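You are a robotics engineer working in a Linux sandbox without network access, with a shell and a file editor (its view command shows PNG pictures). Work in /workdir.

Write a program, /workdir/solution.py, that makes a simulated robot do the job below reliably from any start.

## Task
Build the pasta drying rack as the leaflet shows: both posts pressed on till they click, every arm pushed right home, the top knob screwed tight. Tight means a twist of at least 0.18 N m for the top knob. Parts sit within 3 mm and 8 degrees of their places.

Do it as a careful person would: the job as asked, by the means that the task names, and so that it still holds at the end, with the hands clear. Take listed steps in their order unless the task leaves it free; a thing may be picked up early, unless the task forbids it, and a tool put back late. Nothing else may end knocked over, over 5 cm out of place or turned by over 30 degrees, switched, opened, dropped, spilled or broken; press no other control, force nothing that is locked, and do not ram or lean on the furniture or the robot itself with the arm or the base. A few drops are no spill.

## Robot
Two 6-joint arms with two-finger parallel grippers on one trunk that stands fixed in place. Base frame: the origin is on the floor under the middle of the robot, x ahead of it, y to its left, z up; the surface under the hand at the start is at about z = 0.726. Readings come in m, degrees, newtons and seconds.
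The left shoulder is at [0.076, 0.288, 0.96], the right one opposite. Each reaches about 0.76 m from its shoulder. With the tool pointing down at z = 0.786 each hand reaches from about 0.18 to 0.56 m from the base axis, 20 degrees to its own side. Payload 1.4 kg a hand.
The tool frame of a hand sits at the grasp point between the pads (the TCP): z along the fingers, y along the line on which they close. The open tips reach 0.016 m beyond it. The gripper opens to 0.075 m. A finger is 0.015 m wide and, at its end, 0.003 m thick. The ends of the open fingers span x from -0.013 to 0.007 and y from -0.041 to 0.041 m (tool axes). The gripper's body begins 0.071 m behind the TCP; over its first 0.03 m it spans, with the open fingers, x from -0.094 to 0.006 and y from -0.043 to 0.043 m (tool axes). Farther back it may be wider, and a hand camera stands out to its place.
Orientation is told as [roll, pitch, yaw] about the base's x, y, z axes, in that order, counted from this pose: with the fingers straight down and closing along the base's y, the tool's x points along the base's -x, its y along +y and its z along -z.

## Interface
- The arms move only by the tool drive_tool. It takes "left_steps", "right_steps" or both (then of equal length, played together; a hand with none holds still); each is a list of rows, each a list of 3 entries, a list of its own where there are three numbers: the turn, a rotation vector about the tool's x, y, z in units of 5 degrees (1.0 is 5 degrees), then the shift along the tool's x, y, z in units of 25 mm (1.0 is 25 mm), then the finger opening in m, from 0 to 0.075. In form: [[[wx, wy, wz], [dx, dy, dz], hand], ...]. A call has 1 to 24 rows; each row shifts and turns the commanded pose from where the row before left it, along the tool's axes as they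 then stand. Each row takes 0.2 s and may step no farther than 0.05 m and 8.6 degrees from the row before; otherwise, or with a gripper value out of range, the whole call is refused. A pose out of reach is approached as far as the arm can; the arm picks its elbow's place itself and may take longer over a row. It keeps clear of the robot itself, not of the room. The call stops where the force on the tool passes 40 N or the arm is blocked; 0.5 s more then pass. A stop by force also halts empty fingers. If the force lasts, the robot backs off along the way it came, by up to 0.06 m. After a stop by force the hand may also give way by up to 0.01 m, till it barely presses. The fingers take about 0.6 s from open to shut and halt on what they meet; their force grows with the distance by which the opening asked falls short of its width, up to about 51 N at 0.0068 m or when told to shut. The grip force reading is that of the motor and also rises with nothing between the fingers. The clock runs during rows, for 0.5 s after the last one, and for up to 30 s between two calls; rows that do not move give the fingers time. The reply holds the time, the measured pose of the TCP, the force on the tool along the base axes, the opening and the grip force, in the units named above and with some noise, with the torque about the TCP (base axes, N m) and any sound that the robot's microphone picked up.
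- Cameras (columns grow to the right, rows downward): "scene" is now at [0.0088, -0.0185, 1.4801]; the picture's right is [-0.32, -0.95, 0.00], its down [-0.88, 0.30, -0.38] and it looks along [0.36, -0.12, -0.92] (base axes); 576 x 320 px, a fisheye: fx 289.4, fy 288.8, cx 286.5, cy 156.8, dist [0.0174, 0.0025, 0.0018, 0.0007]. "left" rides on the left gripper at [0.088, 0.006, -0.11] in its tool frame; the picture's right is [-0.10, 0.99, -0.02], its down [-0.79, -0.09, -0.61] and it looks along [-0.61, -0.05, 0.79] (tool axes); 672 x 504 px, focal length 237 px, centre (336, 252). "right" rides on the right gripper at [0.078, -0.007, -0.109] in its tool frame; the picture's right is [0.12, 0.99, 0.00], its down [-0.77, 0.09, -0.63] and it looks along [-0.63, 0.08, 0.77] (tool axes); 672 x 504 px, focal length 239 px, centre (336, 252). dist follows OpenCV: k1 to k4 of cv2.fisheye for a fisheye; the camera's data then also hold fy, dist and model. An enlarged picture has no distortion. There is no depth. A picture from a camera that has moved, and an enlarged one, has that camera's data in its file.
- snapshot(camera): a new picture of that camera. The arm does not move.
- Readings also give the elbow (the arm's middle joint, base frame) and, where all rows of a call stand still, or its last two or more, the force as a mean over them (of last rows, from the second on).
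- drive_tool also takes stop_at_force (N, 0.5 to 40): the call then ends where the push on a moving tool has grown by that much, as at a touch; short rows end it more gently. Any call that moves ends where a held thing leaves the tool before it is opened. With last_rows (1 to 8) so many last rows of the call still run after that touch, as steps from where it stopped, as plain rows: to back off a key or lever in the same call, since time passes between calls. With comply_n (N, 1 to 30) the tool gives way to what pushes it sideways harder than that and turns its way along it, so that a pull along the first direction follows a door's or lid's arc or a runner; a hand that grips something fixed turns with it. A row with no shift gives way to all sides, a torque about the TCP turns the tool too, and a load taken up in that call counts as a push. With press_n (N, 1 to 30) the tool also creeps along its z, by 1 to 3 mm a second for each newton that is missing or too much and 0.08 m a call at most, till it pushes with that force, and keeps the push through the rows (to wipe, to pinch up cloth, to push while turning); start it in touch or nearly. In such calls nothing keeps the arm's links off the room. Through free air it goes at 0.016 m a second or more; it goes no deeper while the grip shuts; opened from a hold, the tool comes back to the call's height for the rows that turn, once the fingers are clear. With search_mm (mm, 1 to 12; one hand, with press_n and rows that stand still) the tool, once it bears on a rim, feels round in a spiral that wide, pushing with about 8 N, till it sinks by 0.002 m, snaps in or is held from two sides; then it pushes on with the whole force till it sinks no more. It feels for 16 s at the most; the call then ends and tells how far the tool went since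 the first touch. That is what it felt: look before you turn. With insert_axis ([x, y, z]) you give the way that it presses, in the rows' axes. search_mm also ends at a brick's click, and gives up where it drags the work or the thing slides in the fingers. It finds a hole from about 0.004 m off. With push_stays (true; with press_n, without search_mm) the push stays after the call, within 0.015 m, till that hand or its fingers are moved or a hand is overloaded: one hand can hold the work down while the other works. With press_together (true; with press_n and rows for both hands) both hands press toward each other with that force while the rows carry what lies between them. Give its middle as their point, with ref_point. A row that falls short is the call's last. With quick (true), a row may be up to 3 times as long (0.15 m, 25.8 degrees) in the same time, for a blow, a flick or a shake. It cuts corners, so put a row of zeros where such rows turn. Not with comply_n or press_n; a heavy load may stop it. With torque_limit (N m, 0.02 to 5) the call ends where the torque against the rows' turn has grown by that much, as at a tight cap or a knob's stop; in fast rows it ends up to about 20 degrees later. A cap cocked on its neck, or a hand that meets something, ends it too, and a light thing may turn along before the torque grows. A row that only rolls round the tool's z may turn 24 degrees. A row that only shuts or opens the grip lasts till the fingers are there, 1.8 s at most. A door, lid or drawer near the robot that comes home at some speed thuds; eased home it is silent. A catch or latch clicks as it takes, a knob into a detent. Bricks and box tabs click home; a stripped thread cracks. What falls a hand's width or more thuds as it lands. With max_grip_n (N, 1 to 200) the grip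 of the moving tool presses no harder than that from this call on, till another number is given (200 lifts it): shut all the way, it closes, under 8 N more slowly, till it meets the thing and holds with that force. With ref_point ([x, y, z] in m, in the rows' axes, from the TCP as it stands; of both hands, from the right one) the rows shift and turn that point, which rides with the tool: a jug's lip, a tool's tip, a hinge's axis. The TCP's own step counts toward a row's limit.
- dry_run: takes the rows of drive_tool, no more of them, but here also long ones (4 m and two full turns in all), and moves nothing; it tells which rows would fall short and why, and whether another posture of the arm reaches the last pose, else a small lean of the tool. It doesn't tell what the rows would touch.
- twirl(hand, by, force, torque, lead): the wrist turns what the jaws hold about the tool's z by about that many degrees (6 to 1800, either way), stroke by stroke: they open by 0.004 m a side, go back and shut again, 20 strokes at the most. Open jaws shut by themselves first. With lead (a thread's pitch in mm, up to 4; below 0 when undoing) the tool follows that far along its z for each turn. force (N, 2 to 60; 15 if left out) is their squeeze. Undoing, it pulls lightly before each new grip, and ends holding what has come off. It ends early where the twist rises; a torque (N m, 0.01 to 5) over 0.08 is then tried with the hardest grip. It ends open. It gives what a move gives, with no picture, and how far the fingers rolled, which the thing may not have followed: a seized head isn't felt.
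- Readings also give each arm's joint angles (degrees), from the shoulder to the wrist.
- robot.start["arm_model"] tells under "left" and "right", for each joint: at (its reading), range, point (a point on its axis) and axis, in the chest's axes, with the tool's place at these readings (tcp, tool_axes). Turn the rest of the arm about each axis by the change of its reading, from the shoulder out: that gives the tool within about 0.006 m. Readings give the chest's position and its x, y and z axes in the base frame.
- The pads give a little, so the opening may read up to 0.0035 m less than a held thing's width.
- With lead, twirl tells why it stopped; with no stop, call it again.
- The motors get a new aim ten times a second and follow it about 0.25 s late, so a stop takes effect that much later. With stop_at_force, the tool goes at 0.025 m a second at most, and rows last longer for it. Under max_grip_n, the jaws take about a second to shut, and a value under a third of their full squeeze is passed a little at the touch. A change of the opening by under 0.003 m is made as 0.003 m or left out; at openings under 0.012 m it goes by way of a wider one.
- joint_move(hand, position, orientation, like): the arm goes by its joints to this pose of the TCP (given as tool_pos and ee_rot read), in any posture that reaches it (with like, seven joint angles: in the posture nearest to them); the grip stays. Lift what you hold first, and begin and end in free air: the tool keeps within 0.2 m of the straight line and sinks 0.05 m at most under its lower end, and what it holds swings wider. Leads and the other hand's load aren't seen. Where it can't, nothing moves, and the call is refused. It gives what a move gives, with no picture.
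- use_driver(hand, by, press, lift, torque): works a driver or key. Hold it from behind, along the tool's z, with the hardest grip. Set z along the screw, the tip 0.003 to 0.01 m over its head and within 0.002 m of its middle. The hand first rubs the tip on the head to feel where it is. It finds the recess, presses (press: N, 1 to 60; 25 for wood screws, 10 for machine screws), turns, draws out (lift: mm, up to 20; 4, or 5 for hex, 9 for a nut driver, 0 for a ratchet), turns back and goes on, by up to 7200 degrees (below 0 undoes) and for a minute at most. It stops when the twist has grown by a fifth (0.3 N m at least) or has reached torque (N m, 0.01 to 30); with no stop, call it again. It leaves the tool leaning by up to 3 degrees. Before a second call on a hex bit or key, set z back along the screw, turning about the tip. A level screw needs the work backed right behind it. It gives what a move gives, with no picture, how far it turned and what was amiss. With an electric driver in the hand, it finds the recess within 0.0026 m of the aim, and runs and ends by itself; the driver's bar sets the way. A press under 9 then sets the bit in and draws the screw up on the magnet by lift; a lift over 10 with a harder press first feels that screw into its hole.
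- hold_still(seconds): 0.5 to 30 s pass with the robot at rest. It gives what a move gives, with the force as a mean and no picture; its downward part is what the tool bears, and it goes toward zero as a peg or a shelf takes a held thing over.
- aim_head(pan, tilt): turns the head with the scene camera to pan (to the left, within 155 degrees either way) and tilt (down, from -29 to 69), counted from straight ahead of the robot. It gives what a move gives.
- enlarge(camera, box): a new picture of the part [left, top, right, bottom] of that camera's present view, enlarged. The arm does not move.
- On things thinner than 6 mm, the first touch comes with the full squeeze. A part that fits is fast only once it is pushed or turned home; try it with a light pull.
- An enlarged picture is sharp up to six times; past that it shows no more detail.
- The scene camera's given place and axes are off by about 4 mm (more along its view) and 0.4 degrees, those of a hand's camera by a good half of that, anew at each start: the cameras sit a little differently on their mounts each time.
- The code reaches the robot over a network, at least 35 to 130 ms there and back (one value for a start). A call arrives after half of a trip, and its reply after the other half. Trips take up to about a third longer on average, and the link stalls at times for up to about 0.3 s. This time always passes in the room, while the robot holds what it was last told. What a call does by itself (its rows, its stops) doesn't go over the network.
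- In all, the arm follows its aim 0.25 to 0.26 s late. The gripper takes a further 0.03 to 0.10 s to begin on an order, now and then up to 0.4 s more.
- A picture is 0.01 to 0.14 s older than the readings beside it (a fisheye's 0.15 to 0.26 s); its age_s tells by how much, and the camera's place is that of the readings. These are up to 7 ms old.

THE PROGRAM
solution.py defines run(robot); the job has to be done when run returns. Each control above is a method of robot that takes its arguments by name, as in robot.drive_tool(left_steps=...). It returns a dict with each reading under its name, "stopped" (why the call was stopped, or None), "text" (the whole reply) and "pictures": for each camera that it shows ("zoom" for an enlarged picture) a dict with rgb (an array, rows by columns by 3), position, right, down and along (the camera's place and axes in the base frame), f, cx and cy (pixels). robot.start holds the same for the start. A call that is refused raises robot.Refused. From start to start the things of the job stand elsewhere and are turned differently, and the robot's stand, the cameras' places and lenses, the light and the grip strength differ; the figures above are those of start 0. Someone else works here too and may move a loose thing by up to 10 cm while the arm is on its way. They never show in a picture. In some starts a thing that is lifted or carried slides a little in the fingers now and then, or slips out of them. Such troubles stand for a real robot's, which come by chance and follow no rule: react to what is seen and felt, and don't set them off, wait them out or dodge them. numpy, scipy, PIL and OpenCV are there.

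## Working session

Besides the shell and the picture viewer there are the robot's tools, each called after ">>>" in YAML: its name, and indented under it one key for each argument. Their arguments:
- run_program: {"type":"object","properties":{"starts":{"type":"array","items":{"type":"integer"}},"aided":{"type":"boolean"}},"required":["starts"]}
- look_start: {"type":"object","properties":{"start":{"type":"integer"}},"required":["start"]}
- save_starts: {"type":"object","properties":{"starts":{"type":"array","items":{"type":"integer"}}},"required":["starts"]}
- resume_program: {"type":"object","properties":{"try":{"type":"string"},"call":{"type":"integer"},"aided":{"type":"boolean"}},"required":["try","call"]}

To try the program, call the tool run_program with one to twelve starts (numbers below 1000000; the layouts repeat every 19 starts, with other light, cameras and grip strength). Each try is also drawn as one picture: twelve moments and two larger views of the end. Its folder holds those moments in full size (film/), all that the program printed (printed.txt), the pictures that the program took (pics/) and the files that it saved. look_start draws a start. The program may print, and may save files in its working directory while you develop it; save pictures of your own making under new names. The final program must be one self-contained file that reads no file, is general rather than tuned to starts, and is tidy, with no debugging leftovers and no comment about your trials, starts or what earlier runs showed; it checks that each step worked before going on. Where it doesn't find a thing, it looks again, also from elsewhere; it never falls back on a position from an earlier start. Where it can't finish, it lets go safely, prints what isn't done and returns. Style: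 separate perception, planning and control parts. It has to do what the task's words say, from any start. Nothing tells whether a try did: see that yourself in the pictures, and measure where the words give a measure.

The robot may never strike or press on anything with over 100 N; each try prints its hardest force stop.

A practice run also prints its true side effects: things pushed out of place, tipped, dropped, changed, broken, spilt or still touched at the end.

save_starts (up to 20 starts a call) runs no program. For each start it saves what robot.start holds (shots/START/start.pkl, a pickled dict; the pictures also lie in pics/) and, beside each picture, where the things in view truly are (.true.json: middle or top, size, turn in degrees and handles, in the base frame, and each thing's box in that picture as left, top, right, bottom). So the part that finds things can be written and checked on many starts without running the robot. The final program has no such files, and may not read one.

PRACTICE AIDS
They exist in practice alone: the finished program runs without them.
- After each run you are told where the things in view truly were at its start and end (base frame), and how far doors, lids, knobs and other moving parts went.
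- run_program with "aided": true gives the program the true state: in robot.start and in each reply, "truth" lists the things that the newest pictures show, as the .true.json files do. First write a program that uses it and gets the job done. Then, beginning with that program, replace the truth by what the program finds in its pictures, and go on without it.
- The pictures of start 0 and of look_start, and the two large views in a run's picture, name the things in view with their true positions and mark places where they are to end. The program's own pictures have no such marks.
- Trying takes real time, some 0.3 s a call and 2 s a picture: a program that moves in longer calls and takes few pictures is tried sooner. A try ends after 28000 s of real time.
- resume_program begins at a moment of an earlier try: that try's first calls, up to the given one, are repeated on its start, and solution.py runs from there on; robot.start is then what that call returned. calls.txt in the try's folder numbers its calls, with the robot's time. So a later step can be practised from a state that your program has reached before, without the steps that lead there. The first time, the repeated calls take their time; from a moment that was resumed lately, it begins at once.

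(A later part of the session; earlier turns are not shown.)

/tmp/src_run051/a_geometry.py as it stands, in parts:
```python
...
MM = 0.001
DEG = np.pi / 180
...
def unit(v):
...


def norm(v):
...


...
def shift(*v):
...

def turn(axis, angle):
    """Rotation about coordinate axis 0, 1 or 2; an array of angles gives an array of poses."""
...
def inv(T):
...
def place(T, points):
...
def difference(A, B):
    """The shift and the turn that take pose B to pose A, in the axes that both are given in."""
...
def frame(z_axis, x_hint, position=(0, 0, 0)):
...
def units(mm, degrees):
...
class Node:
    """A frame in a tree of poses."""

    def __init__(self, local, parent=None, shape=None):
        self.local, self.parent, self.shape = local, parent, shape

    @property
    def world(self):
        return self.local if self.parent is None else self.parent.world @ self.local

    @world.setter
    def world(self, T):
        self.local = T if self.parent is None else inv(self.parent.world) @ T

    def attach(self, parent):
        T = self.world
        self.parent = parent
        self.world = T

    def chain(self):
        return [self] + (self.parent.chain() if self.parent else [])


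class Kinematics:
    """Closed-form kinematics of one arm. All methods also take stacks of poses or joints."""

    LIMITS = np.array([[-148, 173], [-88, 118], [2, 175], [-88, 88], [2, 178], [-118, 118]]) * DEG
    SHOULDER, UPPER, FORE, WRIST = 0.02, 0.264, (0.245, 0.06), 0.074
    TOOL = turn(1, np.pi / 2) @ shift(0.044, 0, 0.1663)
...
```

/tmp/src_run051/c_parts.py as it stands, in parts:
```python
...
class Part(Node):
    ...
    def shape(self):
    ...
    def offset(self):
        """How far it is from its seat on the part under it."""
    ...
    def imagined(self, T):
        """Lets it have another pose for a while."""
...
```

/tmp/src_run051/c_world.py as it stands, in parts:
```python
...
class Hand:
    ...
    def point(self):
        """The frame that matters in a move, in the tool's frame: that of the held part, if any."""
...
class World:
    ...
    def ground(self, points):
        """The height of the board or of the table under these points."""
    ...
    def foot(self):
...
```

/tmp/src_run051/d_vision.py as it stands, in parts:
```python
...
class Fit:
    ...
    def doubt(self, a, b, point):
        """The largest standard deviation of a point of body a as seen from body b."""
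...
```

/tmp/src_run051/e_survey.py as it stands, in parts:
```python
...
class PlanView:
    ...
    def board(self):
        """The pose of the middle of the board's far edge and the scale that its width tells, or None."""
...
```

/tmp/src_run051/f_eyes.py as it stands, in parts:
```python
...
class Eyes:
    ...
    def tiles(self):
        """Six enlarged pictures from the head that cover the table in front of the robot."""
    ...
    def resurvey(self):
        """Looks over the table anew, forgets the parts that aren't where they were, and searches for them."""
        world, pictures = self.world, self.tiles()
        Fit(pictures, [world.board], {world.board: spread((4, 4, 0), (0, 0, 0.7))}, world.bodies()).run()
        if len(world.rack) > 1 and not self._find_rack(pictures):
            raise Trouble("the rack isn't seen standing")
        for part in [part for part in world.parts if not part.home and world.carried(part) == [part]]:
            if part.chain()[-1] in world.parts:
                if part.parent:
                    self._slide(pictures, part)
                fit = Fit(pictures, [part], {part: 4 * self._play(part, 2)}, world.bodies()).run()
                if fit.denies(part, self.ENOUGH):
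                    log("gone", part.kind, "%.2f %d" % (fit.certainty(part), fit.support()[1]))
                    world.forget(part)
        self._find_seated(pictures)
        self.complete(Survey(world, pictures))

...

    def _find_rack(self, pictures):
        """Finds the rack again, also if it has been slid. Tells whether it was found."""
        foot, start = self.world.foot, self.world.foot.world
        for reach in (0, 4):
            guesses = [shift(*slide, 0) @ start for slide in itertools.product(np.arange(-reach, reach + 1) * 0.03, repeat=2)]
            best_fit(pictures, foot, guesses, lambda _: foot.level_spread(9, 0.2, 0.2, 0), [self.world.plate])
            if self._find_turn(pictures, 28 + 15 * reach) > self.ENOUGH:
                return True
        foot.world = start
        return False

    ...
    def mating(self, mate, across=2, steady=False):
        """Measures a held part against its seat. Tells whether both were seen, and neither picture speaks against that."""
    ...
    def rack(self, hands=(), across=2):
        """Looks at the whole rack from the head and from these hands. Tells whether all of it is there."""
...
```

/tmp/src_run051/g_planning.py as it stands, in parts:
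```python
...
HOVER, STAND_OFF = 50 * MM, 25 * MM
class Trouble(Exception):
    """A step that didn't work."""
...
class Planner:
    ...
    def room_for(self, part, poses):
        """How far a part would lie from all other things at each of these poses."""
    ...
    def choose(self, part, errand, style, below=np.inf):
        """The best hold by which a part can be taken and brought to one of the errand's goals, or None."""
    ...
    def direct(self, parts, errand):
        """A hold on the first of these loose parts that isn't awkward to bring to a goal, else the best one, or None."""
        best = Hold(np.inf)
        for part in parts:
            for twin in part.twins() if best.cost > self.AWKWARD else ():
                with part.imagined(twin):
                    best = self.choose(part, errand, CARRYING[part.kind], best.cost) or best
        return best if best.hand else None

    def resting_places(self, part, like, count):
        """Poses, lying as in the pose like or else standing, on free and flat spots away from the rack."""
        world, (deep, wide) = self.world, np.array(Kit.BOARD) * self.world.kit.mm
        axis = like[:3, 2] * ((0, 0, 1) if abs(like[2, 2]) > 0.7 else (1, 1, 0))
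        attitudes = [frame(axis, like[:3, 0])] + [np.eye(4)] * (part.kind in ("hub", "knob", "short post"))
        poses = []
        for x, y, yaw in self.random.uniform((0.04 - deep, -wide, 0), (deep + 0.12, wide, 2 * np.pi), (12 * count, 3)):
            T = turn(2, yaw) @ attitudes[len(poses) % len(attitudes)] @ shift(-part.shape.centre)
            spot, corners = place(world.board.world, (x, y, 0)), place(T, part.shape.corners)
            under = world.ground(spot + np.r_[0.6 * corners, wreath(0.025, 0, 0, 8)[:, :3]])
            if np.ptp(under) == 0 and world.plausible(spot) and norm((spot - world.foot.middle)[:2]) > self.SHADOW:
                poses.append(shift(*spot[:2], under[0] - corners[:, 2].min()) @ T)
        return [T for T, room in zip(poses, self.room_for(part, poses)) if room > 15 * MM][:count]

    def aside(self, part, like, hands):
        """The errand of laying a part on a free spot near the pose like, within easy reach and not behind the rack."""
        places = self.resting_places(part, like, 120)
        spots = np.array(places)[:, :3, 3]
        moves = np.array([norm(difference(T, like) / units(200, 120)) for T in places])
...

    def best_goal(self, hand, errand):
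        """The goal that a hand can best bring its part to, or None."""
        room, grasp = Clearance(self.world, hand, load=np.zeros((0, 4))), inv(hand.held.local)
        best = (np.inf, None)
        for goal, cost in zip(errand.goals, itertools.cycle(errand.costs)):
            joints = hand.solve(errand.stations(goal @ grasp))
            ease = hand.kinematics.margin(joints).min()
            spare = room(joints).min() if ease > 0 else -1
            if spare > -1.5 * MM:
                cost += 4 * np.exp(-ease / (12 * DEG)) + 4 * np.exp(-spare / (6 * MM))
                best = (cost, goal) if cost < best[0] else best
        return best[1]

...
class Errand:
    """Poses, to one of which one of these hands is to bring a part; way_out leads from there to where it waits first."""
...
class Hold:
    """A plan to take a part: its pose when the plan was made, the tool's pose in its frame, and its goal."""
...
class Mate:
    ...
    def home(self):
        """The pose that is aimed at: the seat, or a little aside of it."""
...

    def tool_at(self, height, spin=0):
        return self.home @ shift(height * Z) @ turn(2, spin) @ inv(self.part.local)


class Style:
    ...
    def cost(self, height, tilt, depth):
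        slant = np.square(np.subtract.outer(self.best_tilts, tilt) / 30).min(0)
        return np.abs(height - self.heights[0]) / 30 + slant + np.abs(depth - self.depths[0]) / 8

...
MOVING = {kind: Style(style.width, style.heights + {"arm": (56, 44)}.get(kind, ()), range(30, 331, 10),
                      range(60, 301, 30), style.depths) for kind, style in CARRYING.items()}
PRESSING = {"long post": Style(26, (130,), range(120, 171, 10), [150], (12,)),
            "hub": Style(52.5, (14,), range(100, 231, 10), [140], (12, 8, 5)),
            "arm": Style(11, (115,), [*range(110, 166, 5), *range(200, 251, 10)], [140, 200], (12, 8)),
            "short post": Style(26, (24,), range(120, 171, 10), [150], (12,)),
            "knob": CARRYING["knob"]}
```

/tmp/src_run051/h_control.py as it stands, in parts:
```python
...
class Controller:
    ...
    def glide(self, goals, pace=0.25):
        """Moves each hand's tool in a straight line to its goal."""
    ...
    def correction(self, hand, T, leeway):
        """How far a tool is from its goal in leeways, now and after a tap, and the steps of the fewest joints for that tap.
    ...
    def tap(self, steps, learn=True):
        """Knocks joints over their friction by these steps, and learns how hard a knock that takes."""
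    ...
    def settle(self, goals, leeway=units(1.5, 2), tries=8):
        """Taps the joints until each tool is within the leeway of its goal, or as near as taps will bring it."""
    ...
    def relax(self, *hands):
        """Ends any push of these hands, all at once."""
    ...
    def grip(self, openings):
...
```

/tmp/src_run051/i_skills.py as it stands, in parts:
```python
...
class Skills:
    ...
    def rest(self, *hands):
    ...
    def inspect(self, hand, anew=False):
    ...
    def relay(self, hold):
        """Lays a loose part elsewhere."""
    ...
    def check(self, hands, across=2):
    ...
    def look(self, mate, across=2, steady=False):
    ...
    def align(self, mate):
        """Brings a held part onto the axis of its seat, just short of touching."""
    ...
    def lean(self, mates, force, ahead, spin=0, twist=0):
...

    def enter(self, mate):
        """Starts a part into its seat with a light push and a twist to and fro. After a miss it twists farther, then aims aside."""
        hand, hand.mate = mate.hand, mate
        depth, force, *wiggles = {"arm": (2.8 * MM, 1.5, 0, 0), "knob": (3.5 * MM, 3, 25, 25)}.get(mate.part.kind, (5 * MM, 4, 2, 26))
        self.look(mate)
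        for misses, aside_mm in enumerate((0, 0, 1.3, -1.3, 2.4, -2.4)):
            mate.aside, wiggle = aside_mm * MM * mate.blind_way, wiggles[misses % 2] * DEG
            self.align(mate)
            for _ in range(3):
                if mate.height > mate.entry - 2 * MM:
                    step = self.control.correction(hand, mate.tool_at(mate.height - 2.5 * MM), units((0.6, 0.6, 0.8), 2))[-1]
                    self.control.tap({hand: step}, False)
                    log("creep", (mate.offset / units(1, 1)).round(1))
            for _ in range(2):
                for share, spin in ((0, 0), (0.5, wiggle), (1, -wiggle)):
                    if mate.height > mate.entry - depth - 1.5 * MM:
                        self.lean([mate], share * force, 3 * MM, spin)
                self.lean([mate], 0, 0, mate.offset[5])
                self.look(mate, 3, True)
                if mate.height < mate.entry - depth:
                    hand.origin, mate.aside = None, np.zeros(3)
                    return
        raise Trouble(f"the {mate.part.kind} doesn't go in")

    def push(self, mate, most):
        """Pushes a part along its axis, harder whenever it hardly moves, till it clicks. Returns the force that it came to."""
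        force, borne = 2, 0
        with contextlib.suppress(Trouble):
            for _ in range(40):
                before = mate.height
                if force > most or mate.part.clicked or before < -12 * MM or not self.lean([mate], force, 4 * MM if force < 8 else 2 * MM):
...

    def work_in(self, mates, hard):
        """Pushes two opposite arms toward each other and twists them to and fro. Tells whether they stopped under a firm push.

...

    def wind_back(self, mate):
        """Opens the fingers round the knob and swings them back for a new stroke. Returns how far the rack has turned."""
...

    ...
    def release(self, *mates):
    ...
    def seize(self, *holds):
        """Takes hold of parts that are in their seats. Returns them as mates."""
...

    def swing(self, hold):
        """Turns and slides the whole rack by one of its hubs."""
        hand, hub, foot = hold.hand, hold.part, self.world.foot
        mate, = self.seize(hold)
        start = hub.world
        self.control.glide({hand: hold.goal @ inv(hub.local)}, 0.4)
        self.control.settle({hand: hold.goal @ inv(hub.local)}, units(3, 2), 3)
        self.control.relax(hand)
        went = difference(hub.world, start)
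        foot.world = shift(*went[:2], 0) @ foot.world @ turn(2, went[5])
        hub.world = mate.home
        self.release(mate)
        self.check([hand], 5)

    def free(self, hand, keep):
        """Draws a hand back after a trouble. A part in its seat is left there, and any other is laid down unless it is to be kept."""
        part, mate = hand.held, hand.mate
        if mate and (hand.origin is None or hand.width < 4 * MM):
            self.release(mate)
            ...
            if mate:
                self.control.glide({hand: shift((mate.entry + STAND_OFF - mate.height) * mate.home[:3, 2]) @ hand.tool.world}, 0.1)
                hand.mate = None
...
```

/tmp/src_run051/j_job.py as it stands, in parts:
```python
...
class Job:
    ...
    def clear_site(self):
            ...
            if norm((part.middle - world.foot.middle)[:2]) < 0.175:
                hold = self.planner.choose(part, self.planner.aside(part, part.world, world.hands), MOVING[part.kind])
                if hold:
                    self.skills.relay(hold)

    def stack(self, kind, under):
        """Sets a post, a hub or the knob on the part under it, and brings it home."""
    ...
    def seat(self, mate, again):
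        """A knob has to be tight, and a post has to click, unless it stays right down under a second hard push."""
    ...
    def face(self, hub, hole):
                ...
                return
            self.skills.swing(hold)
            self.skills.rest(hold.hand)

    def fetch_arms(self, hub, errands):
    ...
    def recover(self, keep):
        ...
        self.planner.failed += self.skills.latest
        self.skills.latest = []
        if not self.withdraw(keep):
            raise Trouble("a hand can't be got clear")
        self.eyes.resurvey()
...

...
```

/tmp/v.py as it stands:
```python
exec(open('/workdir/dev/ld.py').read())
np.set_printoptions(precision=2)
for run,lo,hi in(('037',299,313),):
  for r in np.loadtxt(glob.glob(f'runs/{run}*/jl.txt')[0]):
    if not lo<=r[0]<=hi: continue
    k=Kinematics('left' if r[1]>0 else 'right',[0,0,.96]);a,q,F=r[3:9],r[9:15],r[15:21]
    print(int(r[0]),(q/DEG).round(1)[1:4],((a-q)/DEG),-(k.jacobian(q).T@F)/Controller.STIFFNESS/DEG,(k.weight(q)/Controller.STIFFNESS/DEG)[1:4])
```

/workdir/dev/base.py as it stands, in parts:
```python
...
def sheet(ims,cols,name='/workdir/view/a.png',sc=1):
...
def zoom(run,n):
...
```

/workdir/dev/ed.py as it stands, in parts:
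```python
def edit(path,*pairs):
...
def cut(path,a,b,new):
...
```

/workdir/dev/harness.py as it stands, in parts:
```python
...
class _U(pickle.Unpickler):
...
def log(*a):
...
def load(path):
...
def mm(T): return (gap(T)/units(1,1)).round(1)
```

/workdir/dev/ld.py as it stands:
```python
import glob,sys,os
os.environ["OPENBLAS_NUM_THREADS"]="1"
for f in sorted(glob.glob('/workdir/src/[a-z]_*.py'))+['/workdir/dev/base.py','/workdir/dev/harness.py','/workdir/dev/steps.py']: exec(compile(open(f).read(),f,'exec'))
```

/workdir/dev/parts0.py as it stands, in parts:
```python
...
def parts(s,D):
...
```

```bash
cd /workdir && cat > dev/w8.py <<'E'
# grasp of each arm at entry: tilt, depth, and whether it left the tool in work_in
exec(open('/workdir/dev/ld.py').read())
import re
for d in sorted(glob.glob('runs/%s_*'%sys.argv[1])):
    L=open(d+'/dev.txt').read().split('\n');out=[]
    ks=sorted(glob.glob(d+'/k[0-9]*.pkl'));kn=[int(k.split('/')[-1][1:5]) for k in ks]
    for i,l in enumerate(L):
        if 'lean 3.59' in l:
            n=int(l.split()[0][1:]);j=max(a for a in range(len(kn)) if kn[a]<n)
            fit,w=_U(open(ks[j],'rb')).load();s=''
            end=next(a for a in range(i,len(L)) if ' rack ' in L[a] or 'Trouble' in L[a] or a==len(L)-1)
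            lost=''.join(x for x in L[i:end] if 'left the tool' in x)
            for h in w.hands:
                if h.held:
                    G=inv(h.held.local);T=h.held.local
                    tilt=np.arctan2(np.hypot(G[0,2],G[1,2])*np.sign(-G[2,0]),G[2,2])/DEG%360
                    # rod axis in the tool's xz plane: distance of the finger tip corners beyond it
                    a=unit(T[[0,2],2]);nrm=np.array([-a[1],a[0]]);nrm*=np.sign(nrm[1])
                    over=[(np.array([x,16])*MM-T[[0,2],3])@nrm/MM for x in (-6,7)]
                    s+=' %3.0f:%4.1f,%4.1f%s'%(tilt,*over,'!!' if '(%s hand)'%h.name in lost else '  ')
            out.append(s)
    print(d[-3:],'|'.join(out))
E
python dev/w8.py 051; python dev/w8.py 050; python dev/v.py 051_start211 2 0.6 239 
```

```text
210  230: 2.7,11.0   115: 3.6,-1.8  | 228: 2.0,10.7   110: 4.7, 0.3  | 230: 2.9,11.2   115: 6.8, 1.3  | 230: 2.6,11.0   114: 6.0, 0.7  | 230: 1.4, 9.7   119: 9.1, 2.7  | 230: 0.5, 8.8   250: 7.6,12.0  
211  115: 4.9,-0.5!! 230: 3.6,12.0  | 114: 5.0,-0.4   240:-2.7, 3.8  | 120: 9.0, 2.6   240: 2.4, 8.9  | 120:10.1, 3.6   225: 2.5,11.7  | 124: 8.9, 1.7   225: 2.3,11.5  | 120:10.2, 3.7   230: 2.5,10.9  
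212  235: 5.3,12.8   115: 5.5,-0.0  | 240: 4.7,11.3   116: 9.9, 4.3  | 240: 5.4,11.9   120: 4.2,-2.2  | 240: 5.2,11.8   120: 5.6,-0.8  | 240: 4.7,11.2   119: 4.6,-1.8  | 237: 3.4,10.6   119: 5.6,-0.7  
215  110: 3.7,-0.8   115: 5.6, 0.1  | 116:10.3, 4.6   115: 4.6,-0.9  | 115: 5.7, 0.1   120: 4.5,-1.9  | 121: 4.4,-2.2   119: 4.9,-1.5  | 120: 5.6,-0.9   121: 5.9,-0.7  | 119: 3.9,-2.4   250: 5.9,10.3  
216  250: 0.4, 4.9!! 115: 7.6, 2.0  | 115: 7.4, 2.0   114: 4.3,-1.0  | 114: 6.3, 0.9   116: 4.9,-0.7  | 246:-0.7, 4.7   115: 4.7,-0.8  | 116: 5.7,-0.0   114: 4.8,-0.5  | 115: 8.0, 2.4   115: 6.8, 1.4  
219  240: 6.8,13.3   245: 5.1,10.7  | 240: 5.7,12.2   249: 5.4,10.0  | 244: 6.6,12.2   249: 5.9,10.5  | 245: 5.5,11.1   246: 5.3,10.7  | 245: 5.4,10.9   244: 5.3,11.0  | 245: 4.8,10.3   244: 4.5,10.2  
220  235: 3.8,11.3   250: 3.7, 8.2  | 240: 4.9,11.5   245: 6.2,11.8  | 240: 6.1,12.6   245: 5.3,10.9  | 240: 4.5,10.9   115: 7.8, 2.4  | 241: 2.5, 8.9   240: 5.5,11.9  | 241: 3.1, 9.4   115: 5.2,-0.2  
221  115: 8.0, 2.5   235: 3.2,10.6  | 115: 8.6, 3.2   235: 4.5,11.9  | 115: 9.2, 3.7   240: 5.9,12.5  | 115: 8.6, 3.1   241: 4.2,10.6  | 115: 8.1, 2.7   241: 4.6,11.0  | 246: 5.0,10.3   240: 3.0, 9.5  
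222  240: 5.4,11.9   235: 3.8,11.3  | 240: 4.7,11.2   236: 4.7,12.0  | 240: 5.0,11.5   235: 3.4,10.8  | 240: 4.7,11.2   235: 3.4,10.8  | 236: 2.9,10.1   235: 3.8,11.2  | 236: 1.6, 8.9   240: 3.7,10.2  
223  240: 5.3,11.7   245: 6.8,12.3  | 240: 4.0,10.5   245: 5.5,11.0  | 240: 5.3,11.8   245: 4.5, 9.9  | 236: 4.2,11.6   246: 5.2,10.5  | 235: 1.9, 9.3   115: 6.9, 1.4  | 235: 1.9, 9.3   115: 7.0, 1.5  
224  120: 2.3,-4.2!! 240: 5.1,11.6  | 121: 7.7, 0.9   239: 3.4,10.1  | 121: 9.1, 2.5   240: 5.9,12.3  | 122: 7.8, 1.0   235: 3.2,10.7  | 120: 9.4, 2.8   235: 3.4,10.8  | 113: 5.3, 0.2   230: 0.5, 8.8  
226  235: 3.8,11.3   230: 2.5,10.8  | 235: 4.7,12.1   235: 3.9,11.4  | 235: 4.5,11.9   235: 3.9,11.4  | 230: 3.7,12.1   235: 5.6,13.0  | 230: 2.1,10.5   235: 4.5,12.0  | 230: 2.7,11.0   235: 4.2,11.6  
190  240: 4.1,10.6   240: 4.8,11.3  | 230: 3.3,11.6   240: 3.8,10.4  | 230: 3.1,11.4   250: 6.9,11.4  | 230: 2.2,10.5   250: 7.1,11.5  | 230: 1.7,10.0   250: 7.1,11.6  | 231: 1.4, 9.7   251: 6.0,10.3  
191 
192  259: 8.1,10.5   230: 3.3,11.7  | 116: 7.1, 1.5   230: 3.5,11.8  | 110:10.1, 5.6   230: 3.3,11.7  | 114: 8.7, 3.4   230: 3.5,11.8  | 114: 9.5, 4.2   209:-17.0,-5.5  | 220:-6.4, 3.6  
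193  230: 2.5,10.9   115: 2.3,-3.2  | 240: 4.1,10.7   115: 4.7,-0.8  | 240: 4.3,10.9   115: 4.6,-0.8  | 240: 3.5,10.0   115: 8.4, 2.9  | 240: 4.1,10.5   119: 5.6,-0.8  | 240: 3.7,10.2   115: 8.9, 3.4  
194  249: 5.7,10.3   111:10.6, 6.0  | 240: 3.5,10.1   116: 5.9, 0.3  | 240: 4.3,10.9   115: 5.6, 0.0  | 240: 4.3,10.9   114: 7.2, 1.8  | 241: 4.9,11.3   115: 7.1, 1.5  | 240: 1.0, 7.5   114: 7.9, 2.6  
195  248: 5.3,10.2   230: 2.2,10.6  | 250: 5.8,10.3   230: 3.3,11.7  | 260: 7.9,10.2   230: 3.1,11.5  | 249: 4.2, 8.9   230: 2.8,11.2  | 250: 4.9, 9.3   230: 2.2,10.6  | 239: 2.7, 9.3   230: 1.1, 9.4  
197 
198  259: 6.8, 9.2   239: 5.0,11.6  | 116: 7.2, 1.5   260: 7.7, 9.9  | 116: 6.7, 1.0   260: 6.8, 9.1  | 245: 7.1,12.7  | 117:10.0, 4.2   240: 3.1, 9.5  | 116: 9.0, 3.3   250: 0.6, 4.9  | 116: 9.3, 3.6   250:-0.1, 4.3  
199  240: 5.2,11.7   220: 1.0,11.0  | 240: 4.8,11.3   231: 3.6,11.8  | 240: 4.9,11.4   230: 3.4,11.7  | 240: 4.4,10.8   220:-0.0, 9.9  | 240: 3.4, 9.9   221: 0.5,10.4  | 240: 5.2,11.8   221: 1.2,11.0  
200  240: 1.9, 8.5   249: 6.3,10.9  | 240: 5.1,11.7   250: 7.5,12.1  | 249: 2.3, 6.9   250: 0.2, 4.7  | 240:-0.3, 6.1   250: 0.6, 5.0  | 250: 2.5, 6.9   240: 4.7,11.2  | 250: 2.8, 7.2   240: 2.9, 9.4  
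206  112: 8.2, 3.3   260: 8.1,10.3  
208  230: 3.4,11.8   240: 4.9,11.4  | 240: 4.2,10.8   239: 3.4,10.0  | 240: 4.6,11.2   240: 3.7,10.3  | 240: 4.5,10.9   230: 3.1,11.5  | 250: 0.4, 4.8   230: 1.9,10.4  | 110:10.4, 5.9   230: 1.2, 9.5  
```

View /workdir/view/a.png

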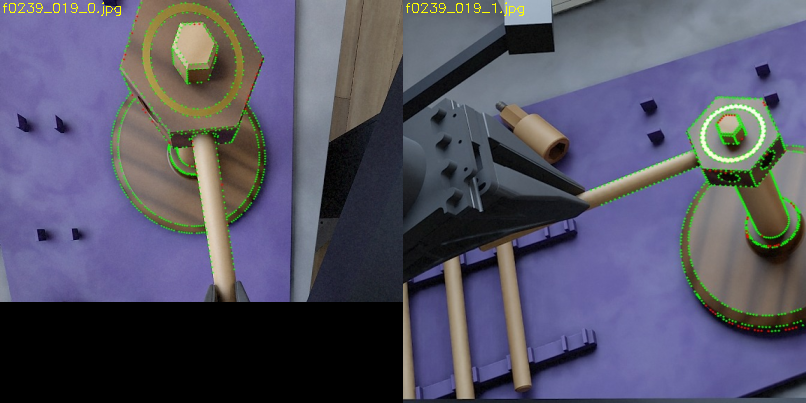

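```bash
cd /workdir && L(){ echo "== $1"; dev/lg 051_start$1 'tap' | awk -F'[# ]' -v a=$2 -v b=$3 '$2>=a && $2<=b' | grep -v "checkpoint\|find turn" | cut -c1-170; }; L 216 625 712; L 221 478 520; L 224 555 600; L 211 50 125; L 220 1 75
```

```text
== 216
#625 lean 2 True [0.6 0.1 3.8 0. -0.4 0.1] [1.51 1.69 2.69]
#626 lean 2 True [1.5 -0.7 0.3 -0.1 -0.3 0.3] [0.58 0.89 2.79]
#627 lean 2 True [0.2 -0.6 -0. -0.2 -0.2 0.1] [0.6 1.92 6.25]
#628 lean 6 True [0.8 -1.5 0.2 -0.4 0.1 0.3] [0.56 1.39 9.91]
#629 lean 3.0 True [-0.5 -0.2 0.2 0.1 -0.2 -0. ] [-2.73 -3.04 0.27]
#630 lean 0 True [0.9 -0.9 0.4 0. -0.1 0.2] [2.28 3.17 1.86]
#634 rack 0.91(349)/0.92(573) [310.8 -35.7 748.2] lon1.0 arm0.5 arm0.5 arm0.5 arm-0.8 arm-0.5 arm0.7 hub0.4 hub-0.1(0.94,0.97,181) sho0.1
#636 face -25.3776512050013 [1.729 -1.856 -0. ]
#636 hold hub left 0.1 17.8 tilt 140 73 [0.31 -0.035 0.98 ]
#640 rack 0.95(333)/0.92(582) [311. -35.5 748.2] lon1.0 arm0.3 arm0.5 arm0.7 arm-0.7 arm-0.5 arm0.8 hub0.4 hub-0.1 sho0.2
#643 take hub (([-0. , 0.6, -0.8, -0.3, 0. , 0. ]), 0.0546)
#649 rack 0.92(333)/0.92(885) [313.5 -39.2 748.1] lon1.0 arm0.5 arm0.5 arm0.8 arm-0.7 arm-0.5 arm0.5 hub0.4 hub-0.1 sho0.1
#651 face -1.406642649416818 [-0.763 1.523 -0. ]
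#651 hold arm left 6.9 97.2 tilt 90 30 [0.309 0.237 0.746]
#654 locate arm 1.00(99) 0.99(326) 1.00 [-2.1 1. 2.2 -1.4 -0. -0.3]
#657 take arm (([-4.2, -1.1, -6.2, -0.3, -0.8, 0.1]), 0.0)
#657 Trouble: the fingers missed the arm
#668 recovered {}
#668 face -1.432406986331949 [-0.707 1.665 -0. ]
#668 hold arm left 7.8 84.5 tilt 90 30 [0.309 0.237 0.746]
#671 locate arm 0.89(123) 0.96(375) 0.68 [-2.4 0.8 2.3 -1.4 0.1 -0.4]
#674 take arm (([-4.5, -1. , -5.3, -0.2, -1.2, 0. ]), 0.0)
#674 Trouble: the fingers missed the arm
#685 recovered {}
#685 face -1.4309633898163425 [-0.688 1.667 -0. ]
#685 hold arm left 8.3 71.8 tilt 90 30 [0.309 0.237 0.746]
#688 locate arm 0.89(124) 0.96(362) 0.71 [-2.9 0.6 2.3 -1.5 0.2 -0.5]
#692 take arm (([-3.4, -0.6, -5.4, -0.2, -0.8, 0.1]), 0.0)
#692 Trouble: the fingers missed the arm
#703 recovered {}
#703 face -1.4355161190917654 [-0.669 1.666 -0. ]
#703 hold arm left 8.2 101.9 tilt 110 30 [0.309 0.236 0.746]
#706 locate arm 0.98(118) 0.97(366) 0.98 [-3.1 1. -0.3 -0.9 -0.7 -0.7]
#709 take arm (([-0.6, 1.1, -0. , -0.5, -0.3, 0.1]), 0.0105)
#711 in hand arm 0.98 [-4.1 0.1 -0.8 -0.2 1.8 0.4]
== 221
#480 pair True [0.2 0.3 0.5 0.6 -0.3 -0. ] [0.1 -0.1 -0.2 0.1 0.4 0. ]
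#480 hold short post left 7.2 27.1 tilt 110 46 [0.509 0.263 0.754]
#483 locate short post 0.88(162) 0.88(170) 0.88 [-0.8 1.8 2.9 -0.2 0. -0.2]
#489 take short post (([-1.9, -0.4, 2. , -1.4, -0.3, 0.3]), 0.0265)
#492 in hand short post 0.77 [0. -1.2 0.1 -0.4 -0.6 -0.4]
#492 Trouble: the short post can't be brought to its seat as it is held
#497 in hand short post 0.78 [0. -0. 0. 0. -0. -0.1]
#511 recovered {}
#511 hold short post left 4.8 21.4 tilt 80 46 [0.511 0.263 0.754]
#514 locate short post 0.90(159) 0.91(171) 0.90 [-0.5 0.4 0.8 -0.1 -0.3 0.2]
#516 take short post (([0.7, -0.1, 0.2, 0.1, -0.2, -0.2]), 0.0262)
#518 in hand short post 0.89 [-0.6 -0.7 -0.8 -0.4 0.3 0.7]
== 224
#557 rack 0.96(895)/0.89(1020)/0.96(1027) [317.6 38.6 748.7] lon0.8 arm-0.3(0.77,0.88,21) arm0.9 arm0.6 arm0.4 arm0.5 arm0.9(0.99,1.00,29) hub0.3
#561 pair True [0.1 0.1 0.9 0.7 -0.2 -0. ] [0. -0. -0.3 0.2 -0.2 0. ]
#561 hold short post left 3.4 29.5 tilt 125 45 [0.486 0.239 0.747]
#564 locate short post 0.89(190) 0.90(202) 0.89 [0. 0.8 0.1 -0.1 -0.1 -0.2]
#567 take short post (([-0.6, -0.4, 0.5, -0.1, -1. , -0.1]), 0.0262)
#570 in hand short post 0.85 [-0.9 -0.1 2.2 0.2 0.2 0.4]
#570 Trouble: the short post can't be brought to its seat as it is held
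#575 in hand short post 0.82 [0.1 0.1 -0. -0.1 0. -0.1]
#590 recovered {}
#590 hold short post left 2.1 25.7 tilt 130 45 [0.382 0.448 0.747]
#593 locate short post 0.92(183) 0.92(462) 0.92 [5.5 -1.2 4. -0.3 0.8 0.5]
#595 take short post (([-0.3, -0.3, -0.2, 0.2, -0.1, 0. ]), 0.0269)
#598 in hand short post 0.83 [-0.6 1.1 1.3 0.7 0.1 -0.3]
== 211
#50 0.91/1
#52 calibrated [5, 6] 36.3 scale 1.0077 [1.7 0.2 0.8 -5.4 -1.6 -2.6] [-1.9 0.7 0.3 1. 1.5 -7.6] {}
#52 hold foot left 0.8 37.2 tilt 180 61 [0.314 0.117 0.746]
#55 locate foot 0.91(248) 0.93(310) 0.91 [-1.3 0.6 0.3 -0.2 0. -0.3]
#57 take foot (([1.2, 0.6, -0.4, -0. , 0.2, -0.1]), 0.037)
#60 in hand foot 0.85 [-0.5 0.1 1.6 -0.2 0.3 0.3]
#63 in hand foot 0.87 [-0. -0. 0. -0. 0.1 0.3]
#70 locate foot 0.94(247) 0.93(284) 0.94 [0.7 -0.5 0.6 -0.5 -0.1 -0. ]
#70 hold long post left 6.5 80.7 tilt 130 44 [0.46 0.182 0.744]
#73 locate long post 0.94(209) 0.94(453) 0.94 [2.2 -1.9 3.6 -0.8 -0.1 0.1]
#78 take long post (([0.5, -0.4, -0.1, 0.2, 0.6, 0.2]), 0.0274)
#81 in hand long post 0.81 [-3.9 6.5 -0.9 2.6 0.9 -1.5]
#86 in hand long post 0.78 [-0.4 0.6 0.4 0.6 0.5 1.1]
#88 look 0.57(249)/0.32(228) 0.91(75)/0.66(98) [6.9 -1.8 41.9 1.5 -1.4 0.5] doubt 0.39 [335.9 133.1 746.3]
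#90 in hand long post 0.78 [0.1 -0.1 -0.1 0.1 0. 0.6]
#92 look 0.53(249)/0.32(228) 0.92(84)/0.69(99) [7.2 -2.1 41.5 1.4 -1.5 -1.4] doubt 0.40 [335.9 133.2 746.3]
#92 Trouble: the long post and its seat aren't both seen
#99 in hand long post 0.85 [0. -0.4 -0.1 -0.9 -0.4 -1. ]
#114 gone arm 0.39 124
#114 gone arm 0.22 90
#114 gone hub 0.51 449
#114 gone short post 0.22 364
#114 recovered {}
#114 hold long post left 8.5 101.2 tilt 120 35 [0.463 0.514 0.735]
#117 locate long post 0.87(234) 0.90(482) 0.87 [1.2 -0.7 1. -0.4 0.9 -0. ]
#122 take long post (([0.6, 0.1, 0.2, -0.5, -0.7, 0.3]), 0.0249)
#125 in hand long post 0.81 [-0.3 2.7 -0.4 0.6 -0.3 0.1]
== 220
#13 0.84/30
#16 0.80/30
#19 0.91/1
#22 0.82/30
#25 0.92/1
#28 0.34/30
#30 Trouble: the robot refused joint_move: it found no way there; nothing moved
#44 0.24/30
#47 0.67/30
#50 0.93/1
#54 0.79/30
#57 0.88/1
#60 0.90/1
#65 0.81/30
#68 0.91/1
#71 0.83/30
#75 0.80/30
```

```bash
cd /workdir && cat > dev/q1.py <<'E'
exec(open('/workdir/dev/ld.py').read())
r='051_start211'
ims=[cv2.imread(glob.glob(f'runs/{r}/f0073*')[0]),zoom(r,80)['rgb'][:,:,::-1],zoom(r,81)['rgb'][:,:,::-1]]+[cv2.imread(f) for f in sorted(glob.glob(f'runs/{r}/f0088*'))]+[cv2.imread(glob.glob(f'runs/051_start216/f0654*')[0])]
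sheet(ims,3,sc=0.62)
for t in ('cal','trouble92','long2'):
    j=load(r+'/'+t);print(t,mm(j.world.board.world),j.world.foot.middle)
E
python dev/q1.py; grep -E "^#(7[3-9]|80) " runs/051_start211/dev.txt | cut -c1-200; grep -E "^#(65[4-7]) " runs/051_start216/dev.txt | cut -c1-200
```

```text
cal [369.5 155.4 730.5  -0.   -0.   16.6] [0.314 0.117 0.746]
trouble92 [369.5 155.4 730.5  -0.   -0.   16.6] [0.336 0.132 0.746]
long2 [357.2 157.8 730.5  -0.   -0.   18. ] [0.323 0.134 0.746]
#73 locate long post 0.94(209) 0.94(453) 0.94 [ 2.2 -1.9  3.6 -0.8 -0.1  0.1]
#75 tap l [ 0.   -0.37 -0.   -0.4   0.51  0.11] [ 0.15 -0.67 -0.03 -0.82  0.6   0.34]
#76 tap l [-0.29  0.51  0.    0.27 -0.4  -0.41] [-0.4   0.76 -0.01  0.59 -0.31 -0.24]
#77 tap l [ 0.    0.    0.   -0.59 -0.6  -0.25] [-0.03 -0.03  0.02 -0.91 -0.66 -0.21]
#78 take long post (array([ 0.5, -0.4, -0.1,  0.2,  0.6,  0.2]), 0.0274)
#654 locate arm 1.00(99) 0.99(326) 1.00 [-2.1  1.   2.2 -1.4 -0.  -0.3]
#656 tap l [ 0.    0.12  0.   -0.38 -0.05 -0.06] [ 0.08  0.05 -0.02 -0.54 -0.02 -0.  ]
#657 take arm (array([-4.2, -1.1, -6.2, -0.3, -0.8,  0.1]), 0.0)
#657 Trouble: the fingers missed the arm
#657 checkpoint trouble657 t=1681 cpu=176
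```

View /workdir/view/a.png

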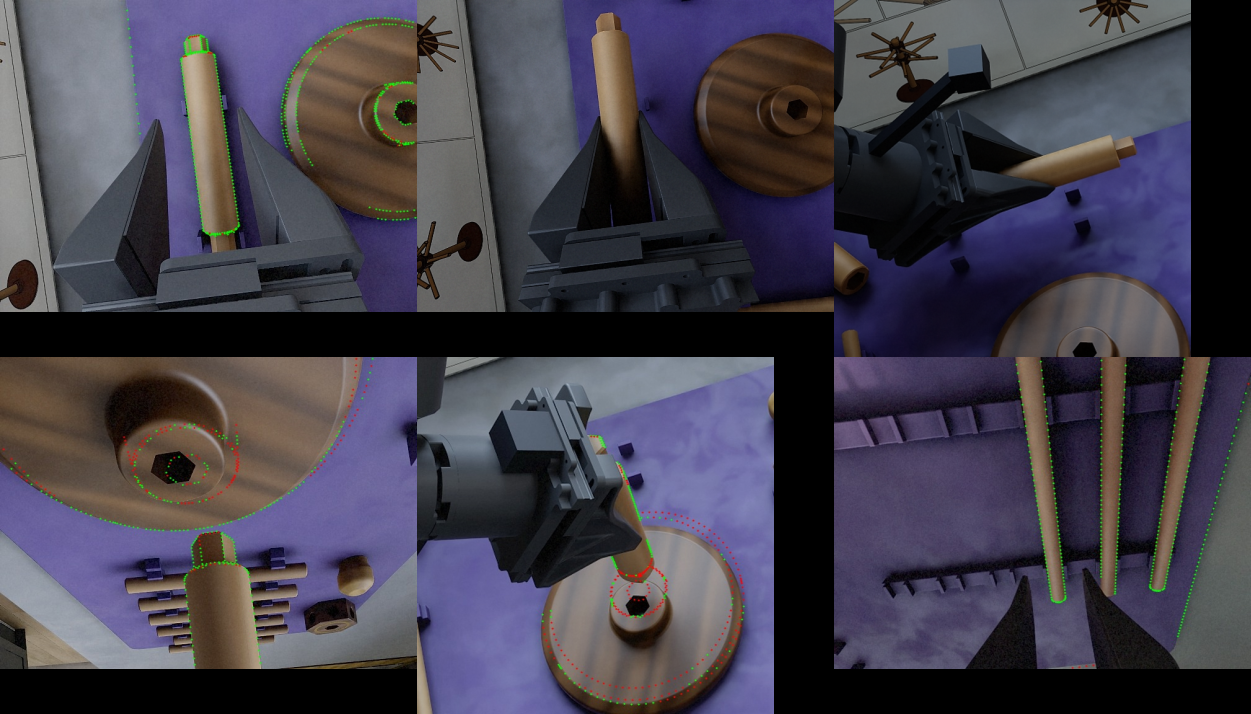

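```bash
cd /workdir && cat dev/ed.py; sed -n 120,170p src/c_parts.py; cat > /tmp/e2.py <<'E'
exec(open('/workdir/dev/ed.py').read())
S,J,G,F='src/i_skills.py','src/j_job.py','src/g_planning.py','src/f_eyes.py'
cut(S,'    def enter(self, mate):','    def push(self',
'''    def feel_in(self, mate, depth, force, wiggle):
        """Lets an aligned part touch its seat, and works it in by so much with a light push and a twist to and fro."""
        for _ in range(3):
            if mate.depth < 2 * MM:
                step = self.control.correction(mate.hand, mate.tool_at(mate.height - 2.5 * MM), units((0.6, 0.6, 0.8), 2))[-1]
                self.control.tap({mate.hand: step}, False)
                log("creep", (mate.offset / units(1, 1)).round(1))
        for _ in range(2):
            for share, spin in ((0, 0), (0.5, wiggle), (1, -wiggle)):
                if mate.depth < max(depth + 1.5 * MM, 4.5 * MM):
                    self.lean([mate], share * force, 3 * MM, spin)
            self.lean([mate], 0, 0, mate.offset[5])
            self.look(mate, 3, True)
            if mate.depth > depth:
                return True
        return False

    def stuck(self, mate):
        """Draws a held part just clear of its seat. Tells whether it stays in all the same."""
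        if mate.depth < -3 * MM:
            return False
        self.control.glide({mate.hand: mate.drawn_back(6 * MM)})
        if not self.eyes.mating(mate, 6) or mate.depth < 1.9 * MM:
            return False
        self.control.relax(mate.hand)
        return True

    def enter(self, mate):
        """Starts a part into its seat. After a miss it twists farther, then aims aside."""
        hand, hand.mate = mate.hand, mate
        depth_mm, force, *wiggles = {"arm": (2.8, 1.5, 0, 0), "knob": (1.9, 3, 25, 25)}.get(mate.part.kind, (5, 4, 2, 26))
        self.look(mate)
        for misses, aside_mm in enumerate((0, 0, 1.3, -1.3, 2.4, -2.4)):
            mate.aside = aside_mm * MM * mate.blind_way
            self.align(mate)
            if self.feel_in(mate, depth_mm * MM, force, wiggles[misses % 2] * DEG) or self.stuck(mate):
                hand.origin, mate.aside = None, np.zeros(3)
                return
        raise Trouble(f"the {mate.part.kind} doesn't go in")

''')
cut(S,'    def work_in(self','    def wind_back(',
'''    def work_in(self, mates, hard=False, rounds=10):
        """Pushes two opposite arms toward each other and twists them to and fro. Tells whether they stopped under a firm push.

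        Where the hands seem to go on beyond home, the fingers are sliding along the arms.
        """
        force, rise, most, slide = (16, 3, 22, 5 * MM) if hard else (12, 1, 16, 1 * MM)
        left, stalled = [np.inf, np.inf], False
        try:
            for share in (0.3, 0.65):
                self.lean(mates, share * force, 2 * MM)
            while not stalled and len(left) < 2 + rounds and force > 5 and np.ptp([mate.height for mate in mates]) < 15 * MM:
                if all(self.lean(mates, force, 2 * MM, spin * DEG) for spin in (10, -10)):
                    left.append(sum(mate.height for mate in mates))
                    force, stalled = min(force + rise, most), left[-3] - left[-1] < 2 * MM or left[-2] < -slide
                else:
                    force = most = force - 2
            for share in (0.8, 0.4, 0):
                self.lean(mates, share * force, 0)
        except Trouble:
            self.control.relax(*(mate.hand for mate in mates))
        return stalled and force >= 10

    def deepen_holds(self, mates):
        """Where only the finger tips hold one of two started arms, pushes them in till their holes bear them, and grips it deeper."""
        shallow = [mate for mate in mates if mate.overreach < 4.5 * MM]
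        if shallow:
            self.work_in(mates, rounds=1)
        for mate in shallow:
            self.look(mate, 4)
            if mate.depth > 6 * MM:
                hand, stays = mate.hand, mate.part.world
                goal = {hand: shift((9 * MM - mate.overreach) * mate.inward) @ hand.tool.world}
                self.control.grip({hand: hand.width + 10 * MM})
                self.control.glide(goal)
                self.control.settle(goal, tries=3)
                self.control.grip({hand: 0})
                mate.part.world = stays
                self.inspect(hand)
                log("deepened", "%.1f" % (mate.overreach / MM))

''')
cut(S,'    def swing(self','    def free(self',
'''    def swing(self, hold):
        """Turns and slides the whole rack by one of its parts."""
        hand, part, foot = hold.hand, hold.part, self.world.foot
        mate, = self.seize(hold)
        start, pivot = part.world, foot.world @ shift((part.middle - foot.middle) * Z)
        self.control.glide({hand: hold.goal @ inv(part.local)}, 0.4)
        self.control.settle({hand: hold.goal @ inv(part.local)}, units(3, 2), 3)
        self.control.relax(hand)
        went = difference(part.world @ inv(start) @ pivot, pivot)
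        foot.world = shift(*went[:2], 0) @ foot.world @ turn(2, went[5])
        part.world = mate.home
        self.release(mate)
        self.check([hand], 5)
        self.rest(hand)

''')
edit(S,'if mate and (hand.origin is None or hand.width < 4 * MM):','if mate and (hand.origin is None or hand.width < 4 * MM or self.stuck(mate)):',
 'shift((mate.entry + STAND_OFF - mate.height) * mate.home[:3, 2]) @ hand.tool.world}, 0.1)','mate.drawn_back(STAND_OFF)}, 0.1)')
edit(J,'''            self.skills.swing(hold)
            self.skills.rest(hold.hand)
''','''            self.skills.swing(hold)
''',
'''            for part in parts:
                world.doubt(part)
            raise Trouble(f"there is no {kind} that can be taken")
        return hold
''','''            for part in parts:
                if not self.uncover(part):
                    world.doubt(part)
            raise Trouble(f"no {kind} could be taken where it lay")
        return hold

    def lay_aside(self, part):
        """Lays a loose part away from the rack. Tells whether there was a way."""
        hold = self.planner.choose(part, self.planner.aside(part, part.world, self.world.hands), MOVING[part.kind])
        if hold:
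            self.skills.relay(hold)
        return hold is not None

    def uncover(self, part):
        """Gets a loose part out from under the rack's arms. Tells whether there was a way."""
        for _ in range(3):
            hold = self.planner.move_off(part)
            if hold is None:
                break
            self.skills.swing(hold)
            if self.lay_aside(part):
                return True
        return False
''',
'''                hold = self.planner.choose(part, self.planner.aside(part, part.world, world.hands), MOVING[part.kind])
                if hold:
                    self.skills.relay(hold)

    def stack''','''                self.lay_aside(part)

    def stack''',
'''        self.skills.latest = []
        if not''','''        self.skills.latest = []
        self.eyes.find_rack(self.eyes.tiles())
        if not''')
edit(G,'''    def best_goal(self''','''    def move_off(self, part):
        """A hold on one of the rack's arms by which it can be turned and slid off a loose part under them, or None."""
        world, foot, moves, costs = self.world, self.world.foot, [], []
        away, best = (foot.middle - part.middle) * (1, 1, 0), Hold(np.inf)
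        arms = [arm for arm in world.rack if arm.kind == "arm" and arm.home and norm(away) < self.SHADOW + 0.05]
        laying = arms and self.aside(part, part.world, world.hands)
        for slide, way, yaw in itertools.product((15, 35, 55), (-45, 0, 45), range(-30, 31, 10)) if arms else ():
            T = shift(place(turn(2, way * DEG), slide * MM * unit(away))) @ foot.world @ turn(2, yaw * DEG)
            if np.ptp(world.ground(place(T, 0.7 * foot.shape.corners))) == 0 and self.room_for(foot, [T])[0] > 6 * MM:
                with foot.imagined(T):
                    hold = self.choose(part, laying, MOVING[part.kind])
                if hold:
                    moves.append(T @ inv(foot.world))
                    costs.append(2 * hold.cost + slide / 30 + abs(yaw) / 30)
        for arm in arms if moves else ():
            errand = Errand(world.hands, [move @ arm.world for move in moves], costs=costs)
            best = self.choose(arm, errand, PRESSING["arm"], best.cost) or best
        return best if best.hand else None

    def best_goal(self''',
'''    def tool_at(self, height, spin=0):
        return self.home @ shift(height * Z) @ turn(2, spin) @ inv(self.part.local)
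''','''    @property
    def depth(self):
        """How far the part is in."""
        return self.entry - self.height

    @property
    def inward(self):
        """The way across the part's axis in which the fingers point."""
        return frame(self.part.world[:3, 2], self.hand.tool.world[:3, 2])[:3, 0]

    @property
    def overreach(self):
        """How far the finger tips pass the part's axis."""
        return (place(self.hand.tool.world, 16 * MM * Z) - self.part.middle) @ self.inward

    def tool_at(self, height, spin=0):
        return self.home @ shift(height * Z) @ turn(2, spin) @ inv(self.part.local)

    def drawn_back(self, clear):
        """The tool's pose, moved along the axis until the part is so far clear of its seat."""
        return shift((self.depth + clear) * self.home[:3, 2]) @ self.hand.tool.world
''','np.abs(depth - self.depths[0]) / 8','2 * (1 - depth / self.depths[0])')
edit(F,'if len(world.rack) > 1 and not self._find_rack(pictures):','if not self.find_rack(pictures):',
'''    def _find_rack(self, pictures):
        """Finds the rack again, also if it has been slid. Tells whether it was found."""
        foot, start = self.world.foot, self.world.foot.world
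        for reach in (0, 4):''','''    def find_rack(self, pictures):
        """Finds the rack again once it is begun, also if it has been slid and turned. Returns False if it isn't seen."""
        if len(self.world.rack) < 2:
            return True
        foot, start = self.world.foot, self.world.foot.world
        for reach, enough in ((0, 0.8), (4, self.ENOUGH)):''','28 + 15 * reach) > self.ENOUGH','28 + 15 * reach) > enough')
E
python /tmp/e2.py && grep -n "def frame" -A8 src/a_geometry.py
```

```text
def edit(path,*pairs):
    s=open(path).read()
    for a,b in zip(pairs[::2],pairs[1::2]):
        assert s.count(a)>=1,('missing',a)
        s=s.replace(a,b)
    open(path,'w').write(s)
def cut(path,a,b,new):
    s=open(path).read();i=s.index(a);j=s.index(b,i+1) if b else len(s)
    open(path,'w').write(s[:i]+new+s[j:])
    def middle(self):
        return place(self.world, self.shape.centre)

    @property
    def corners(self):
        return place(self.world, self.shape.corners)

    @property
    def balls(self):
        return place_balls(self.world, self.shape.balls)

    @property
    def offset(self):
        """How far it is from its seat on the part under it."""
        return gap(inv(self.seat) @ self.local)

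    def twins(self):
        """The poses that it can't be told from: an arm may go in with either end."""
        if self.kind != "arm" or self.parent is not None:
            return [self.world]
        ends = place(self.world, np.outer((0, Kit.HEIGHT["arm"] * self.kit.mm), Z))
        return [frame(b - a, -Z, a) for a, b in (ends, ends[::-1])]

    @contextlib.contextmanager
    def imagined(self, T):
        """Lets it have another pose for a while."""
        before, self.world = self.local, T
        yield
        self.local = before

    def level_spread(self, across, up, tilt, yaw):
        """The covariance of its pose, told along and round the room's axes."""
        return spread((across, across, up), (tilt, tilt, yaw), inv(self.world) @ shift(self.middle))


class Leaflet(Node):
    """The card that stands behind the board, as a slab that leans back from its lower edge."""

    WIDTH, HEIGHT, LEAN = 0.4, 0.3, 20 * DEG

    def __init__(self, T):
        super().__init__(T, None, Shape())
        up = self.HEIGHT * np.array([np.sin(self.LEAN), 0, np.cos(self.LEAN)])
        feet = [np.array([0.02, y, 0]) for y in np.linspace(-self.WIDTH / 2, self.WIDTH / 2, 17)]
        self.shape.balls = np.vstack([beads(foot, foot + up, 0.022) for foot in feet])

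    def covers(self, point):
        x, y = place(inv(self.world), point)[:2]
        return x > 0.01 and abs(y) < self.WIDTH / 2 + 0.3 * x


91:def frame(z_axis, x_hint, position=(0, 0, 0)):
92-    z = unit(z_axis)
93-    y = unit(np.cross(z, x_hint))
94-    return pose(np.c_[np.cross(y, z), y, z], position)
95-
96-
97-def blend(A, B, t):
98-    rotation = A[:3, :3] @ rot_exp(t * rot_log(inv(A) @ B))
99-    return pose(rotation, (1 - t) * A[:3, 3] + t * B[:3, 3])
```

```bash
cd /workdir && python - <<'E'
exec(open('/workdir/dev/ed.py').read())
edit('src/j_job.py','''            for part in parts:
                if not self.uncover(part):
                    world.doubt(part)
''','''            for part in () if any(map(self.uncover, parts)) else parts:
                world.doubt(part)
''')
E
cat > dev/q1.py <<'E'
exec(open('/workdir/dev/ld.py').read())
os.chdir('/tmp')
job=load('051_start222/trouble844');w=job.world;p=job.planner
knob=w.mirages[1];w.parts.append(knob)
k0=knob.world
for dx,dy in [(0,0),(-0.03,0.02),(0,0.067),(-0.11,-0.04),(-0.19,0.0)]:
    knob.world=shift(dx,dy,0)@k0
    t=time.time();h=p.move_off(knob)
    print(knob.middle-w.foot.middle,'%.0fs'%(time.time()-t),h and ('%.1f'%h.cost,h.hand.name,h.part.middle-w.foot.middle,difference(h.goal@inv(h.part.world)@w.foot.world,w.foot.world)/units(1,1)),flush=True)
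E
python dev/q1.py; cat dev/steps.py
```

```text
[ 0.114 -0.067 -0.003] 4s ('12.6', 'right', array([-0.059, -0.057,  0.229]), array([-3.738, 14.527,  0.   ,  0.436, -0.064, 29.997]))
[ 0.084 -0.047 -0.003] 5s ('17.8', 'right', array([-0.059, -0.057,  0.229]), array([ -4.035,  14.447,   0.   ,  -0.436,   0.064, -29.997]))
[ 0.114 -0.    -0.003] 0s None
[ 0.004 -0.107 -0.003] 24s ('10.4', 'right', array([-0.08 , -0.021,  0.166]), array([-1.873, 54.968,  0.   , -0.   , -0.   ,  0.   ]))
[-0.076 -0.067 -0.003] 43s ('13.3', 'right', array([-0.059, -0.057,  0.229]), array([ 41.305,  36.316,   0.   ,  -0.291,   0.042, -19.998]))
def st(h):
    say(h.name[0],'p',(h.tool.world[:3,3]/MM).round(1),'F',h.force,'w %.1f'%(h.width/MM),'q',(h.joints/DEG).round())
def sup(fit,*groups): return ' '.join('/'.join('%.2f(%d)'%fit.support(g,p) for p in fit.pictures) for g in groups)
def radii(job):
    r=job.link.robot.snapshot(camera='scene');t=r.get('truth') or []
    t=t['things'] if isinstance(t,dict) else t
    up=[x for x in t if x['centre'][2]>0.86]
    hubs=[np.array(x['centre']) for x in up if 'hub' in x['name']]
    if hubs: log('truth',hubs[0],*['%.1f/%.0f'%(1e3*norm((x['centre']-hubs[0])[:2]),1e3*(x['centre'][2]-hubs[0][2])) for x in up if 'arm' in x['name']])
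Mate.aside=np.zeros(3)
def upgrade(job):
    job.world.__dict__.setdefault("mirages",[])
    w=job.world
    for h in w.hands: h.__dict__.setdefault('flex',np.zeros(6));h.__dict__.setdefault('mate',None);h.tool.shape=Hand(h.name,job.link.start).tool.shape;h.fingers[0].shape=finger_shape(1);h.fingers[1].shape=finger_shape(-1)
    w.kit.resize(w.kit.mm/MM)
    for p in w.parts:
        p.__dict__.setdefault('clicked',False)
        if not hasattr(p,'home'):
            p.seat,p.home=None,False
            if isinstance(p.parent,Part): p.seat=min(w.kit.seats(p.kind,p.parent.kind),key=lambda S:norm(gap(inv(S)@p.local)));p.home=True
    if not hasattr(job,'skills'): job.skills=Skills(w,job.eyes,job.planner,job.control);job.site=None
    job.planner.__dict__.setdefault('failed',[]);job.skills.__dict__.setdefault('latest',[])
def retry(job,f,n=4):
    for k in range(n):
        try:
            if k: job.recover(k==1)
            return f()
        except Trouble as t: say('trouble:',t)
    raise SystemExit
```

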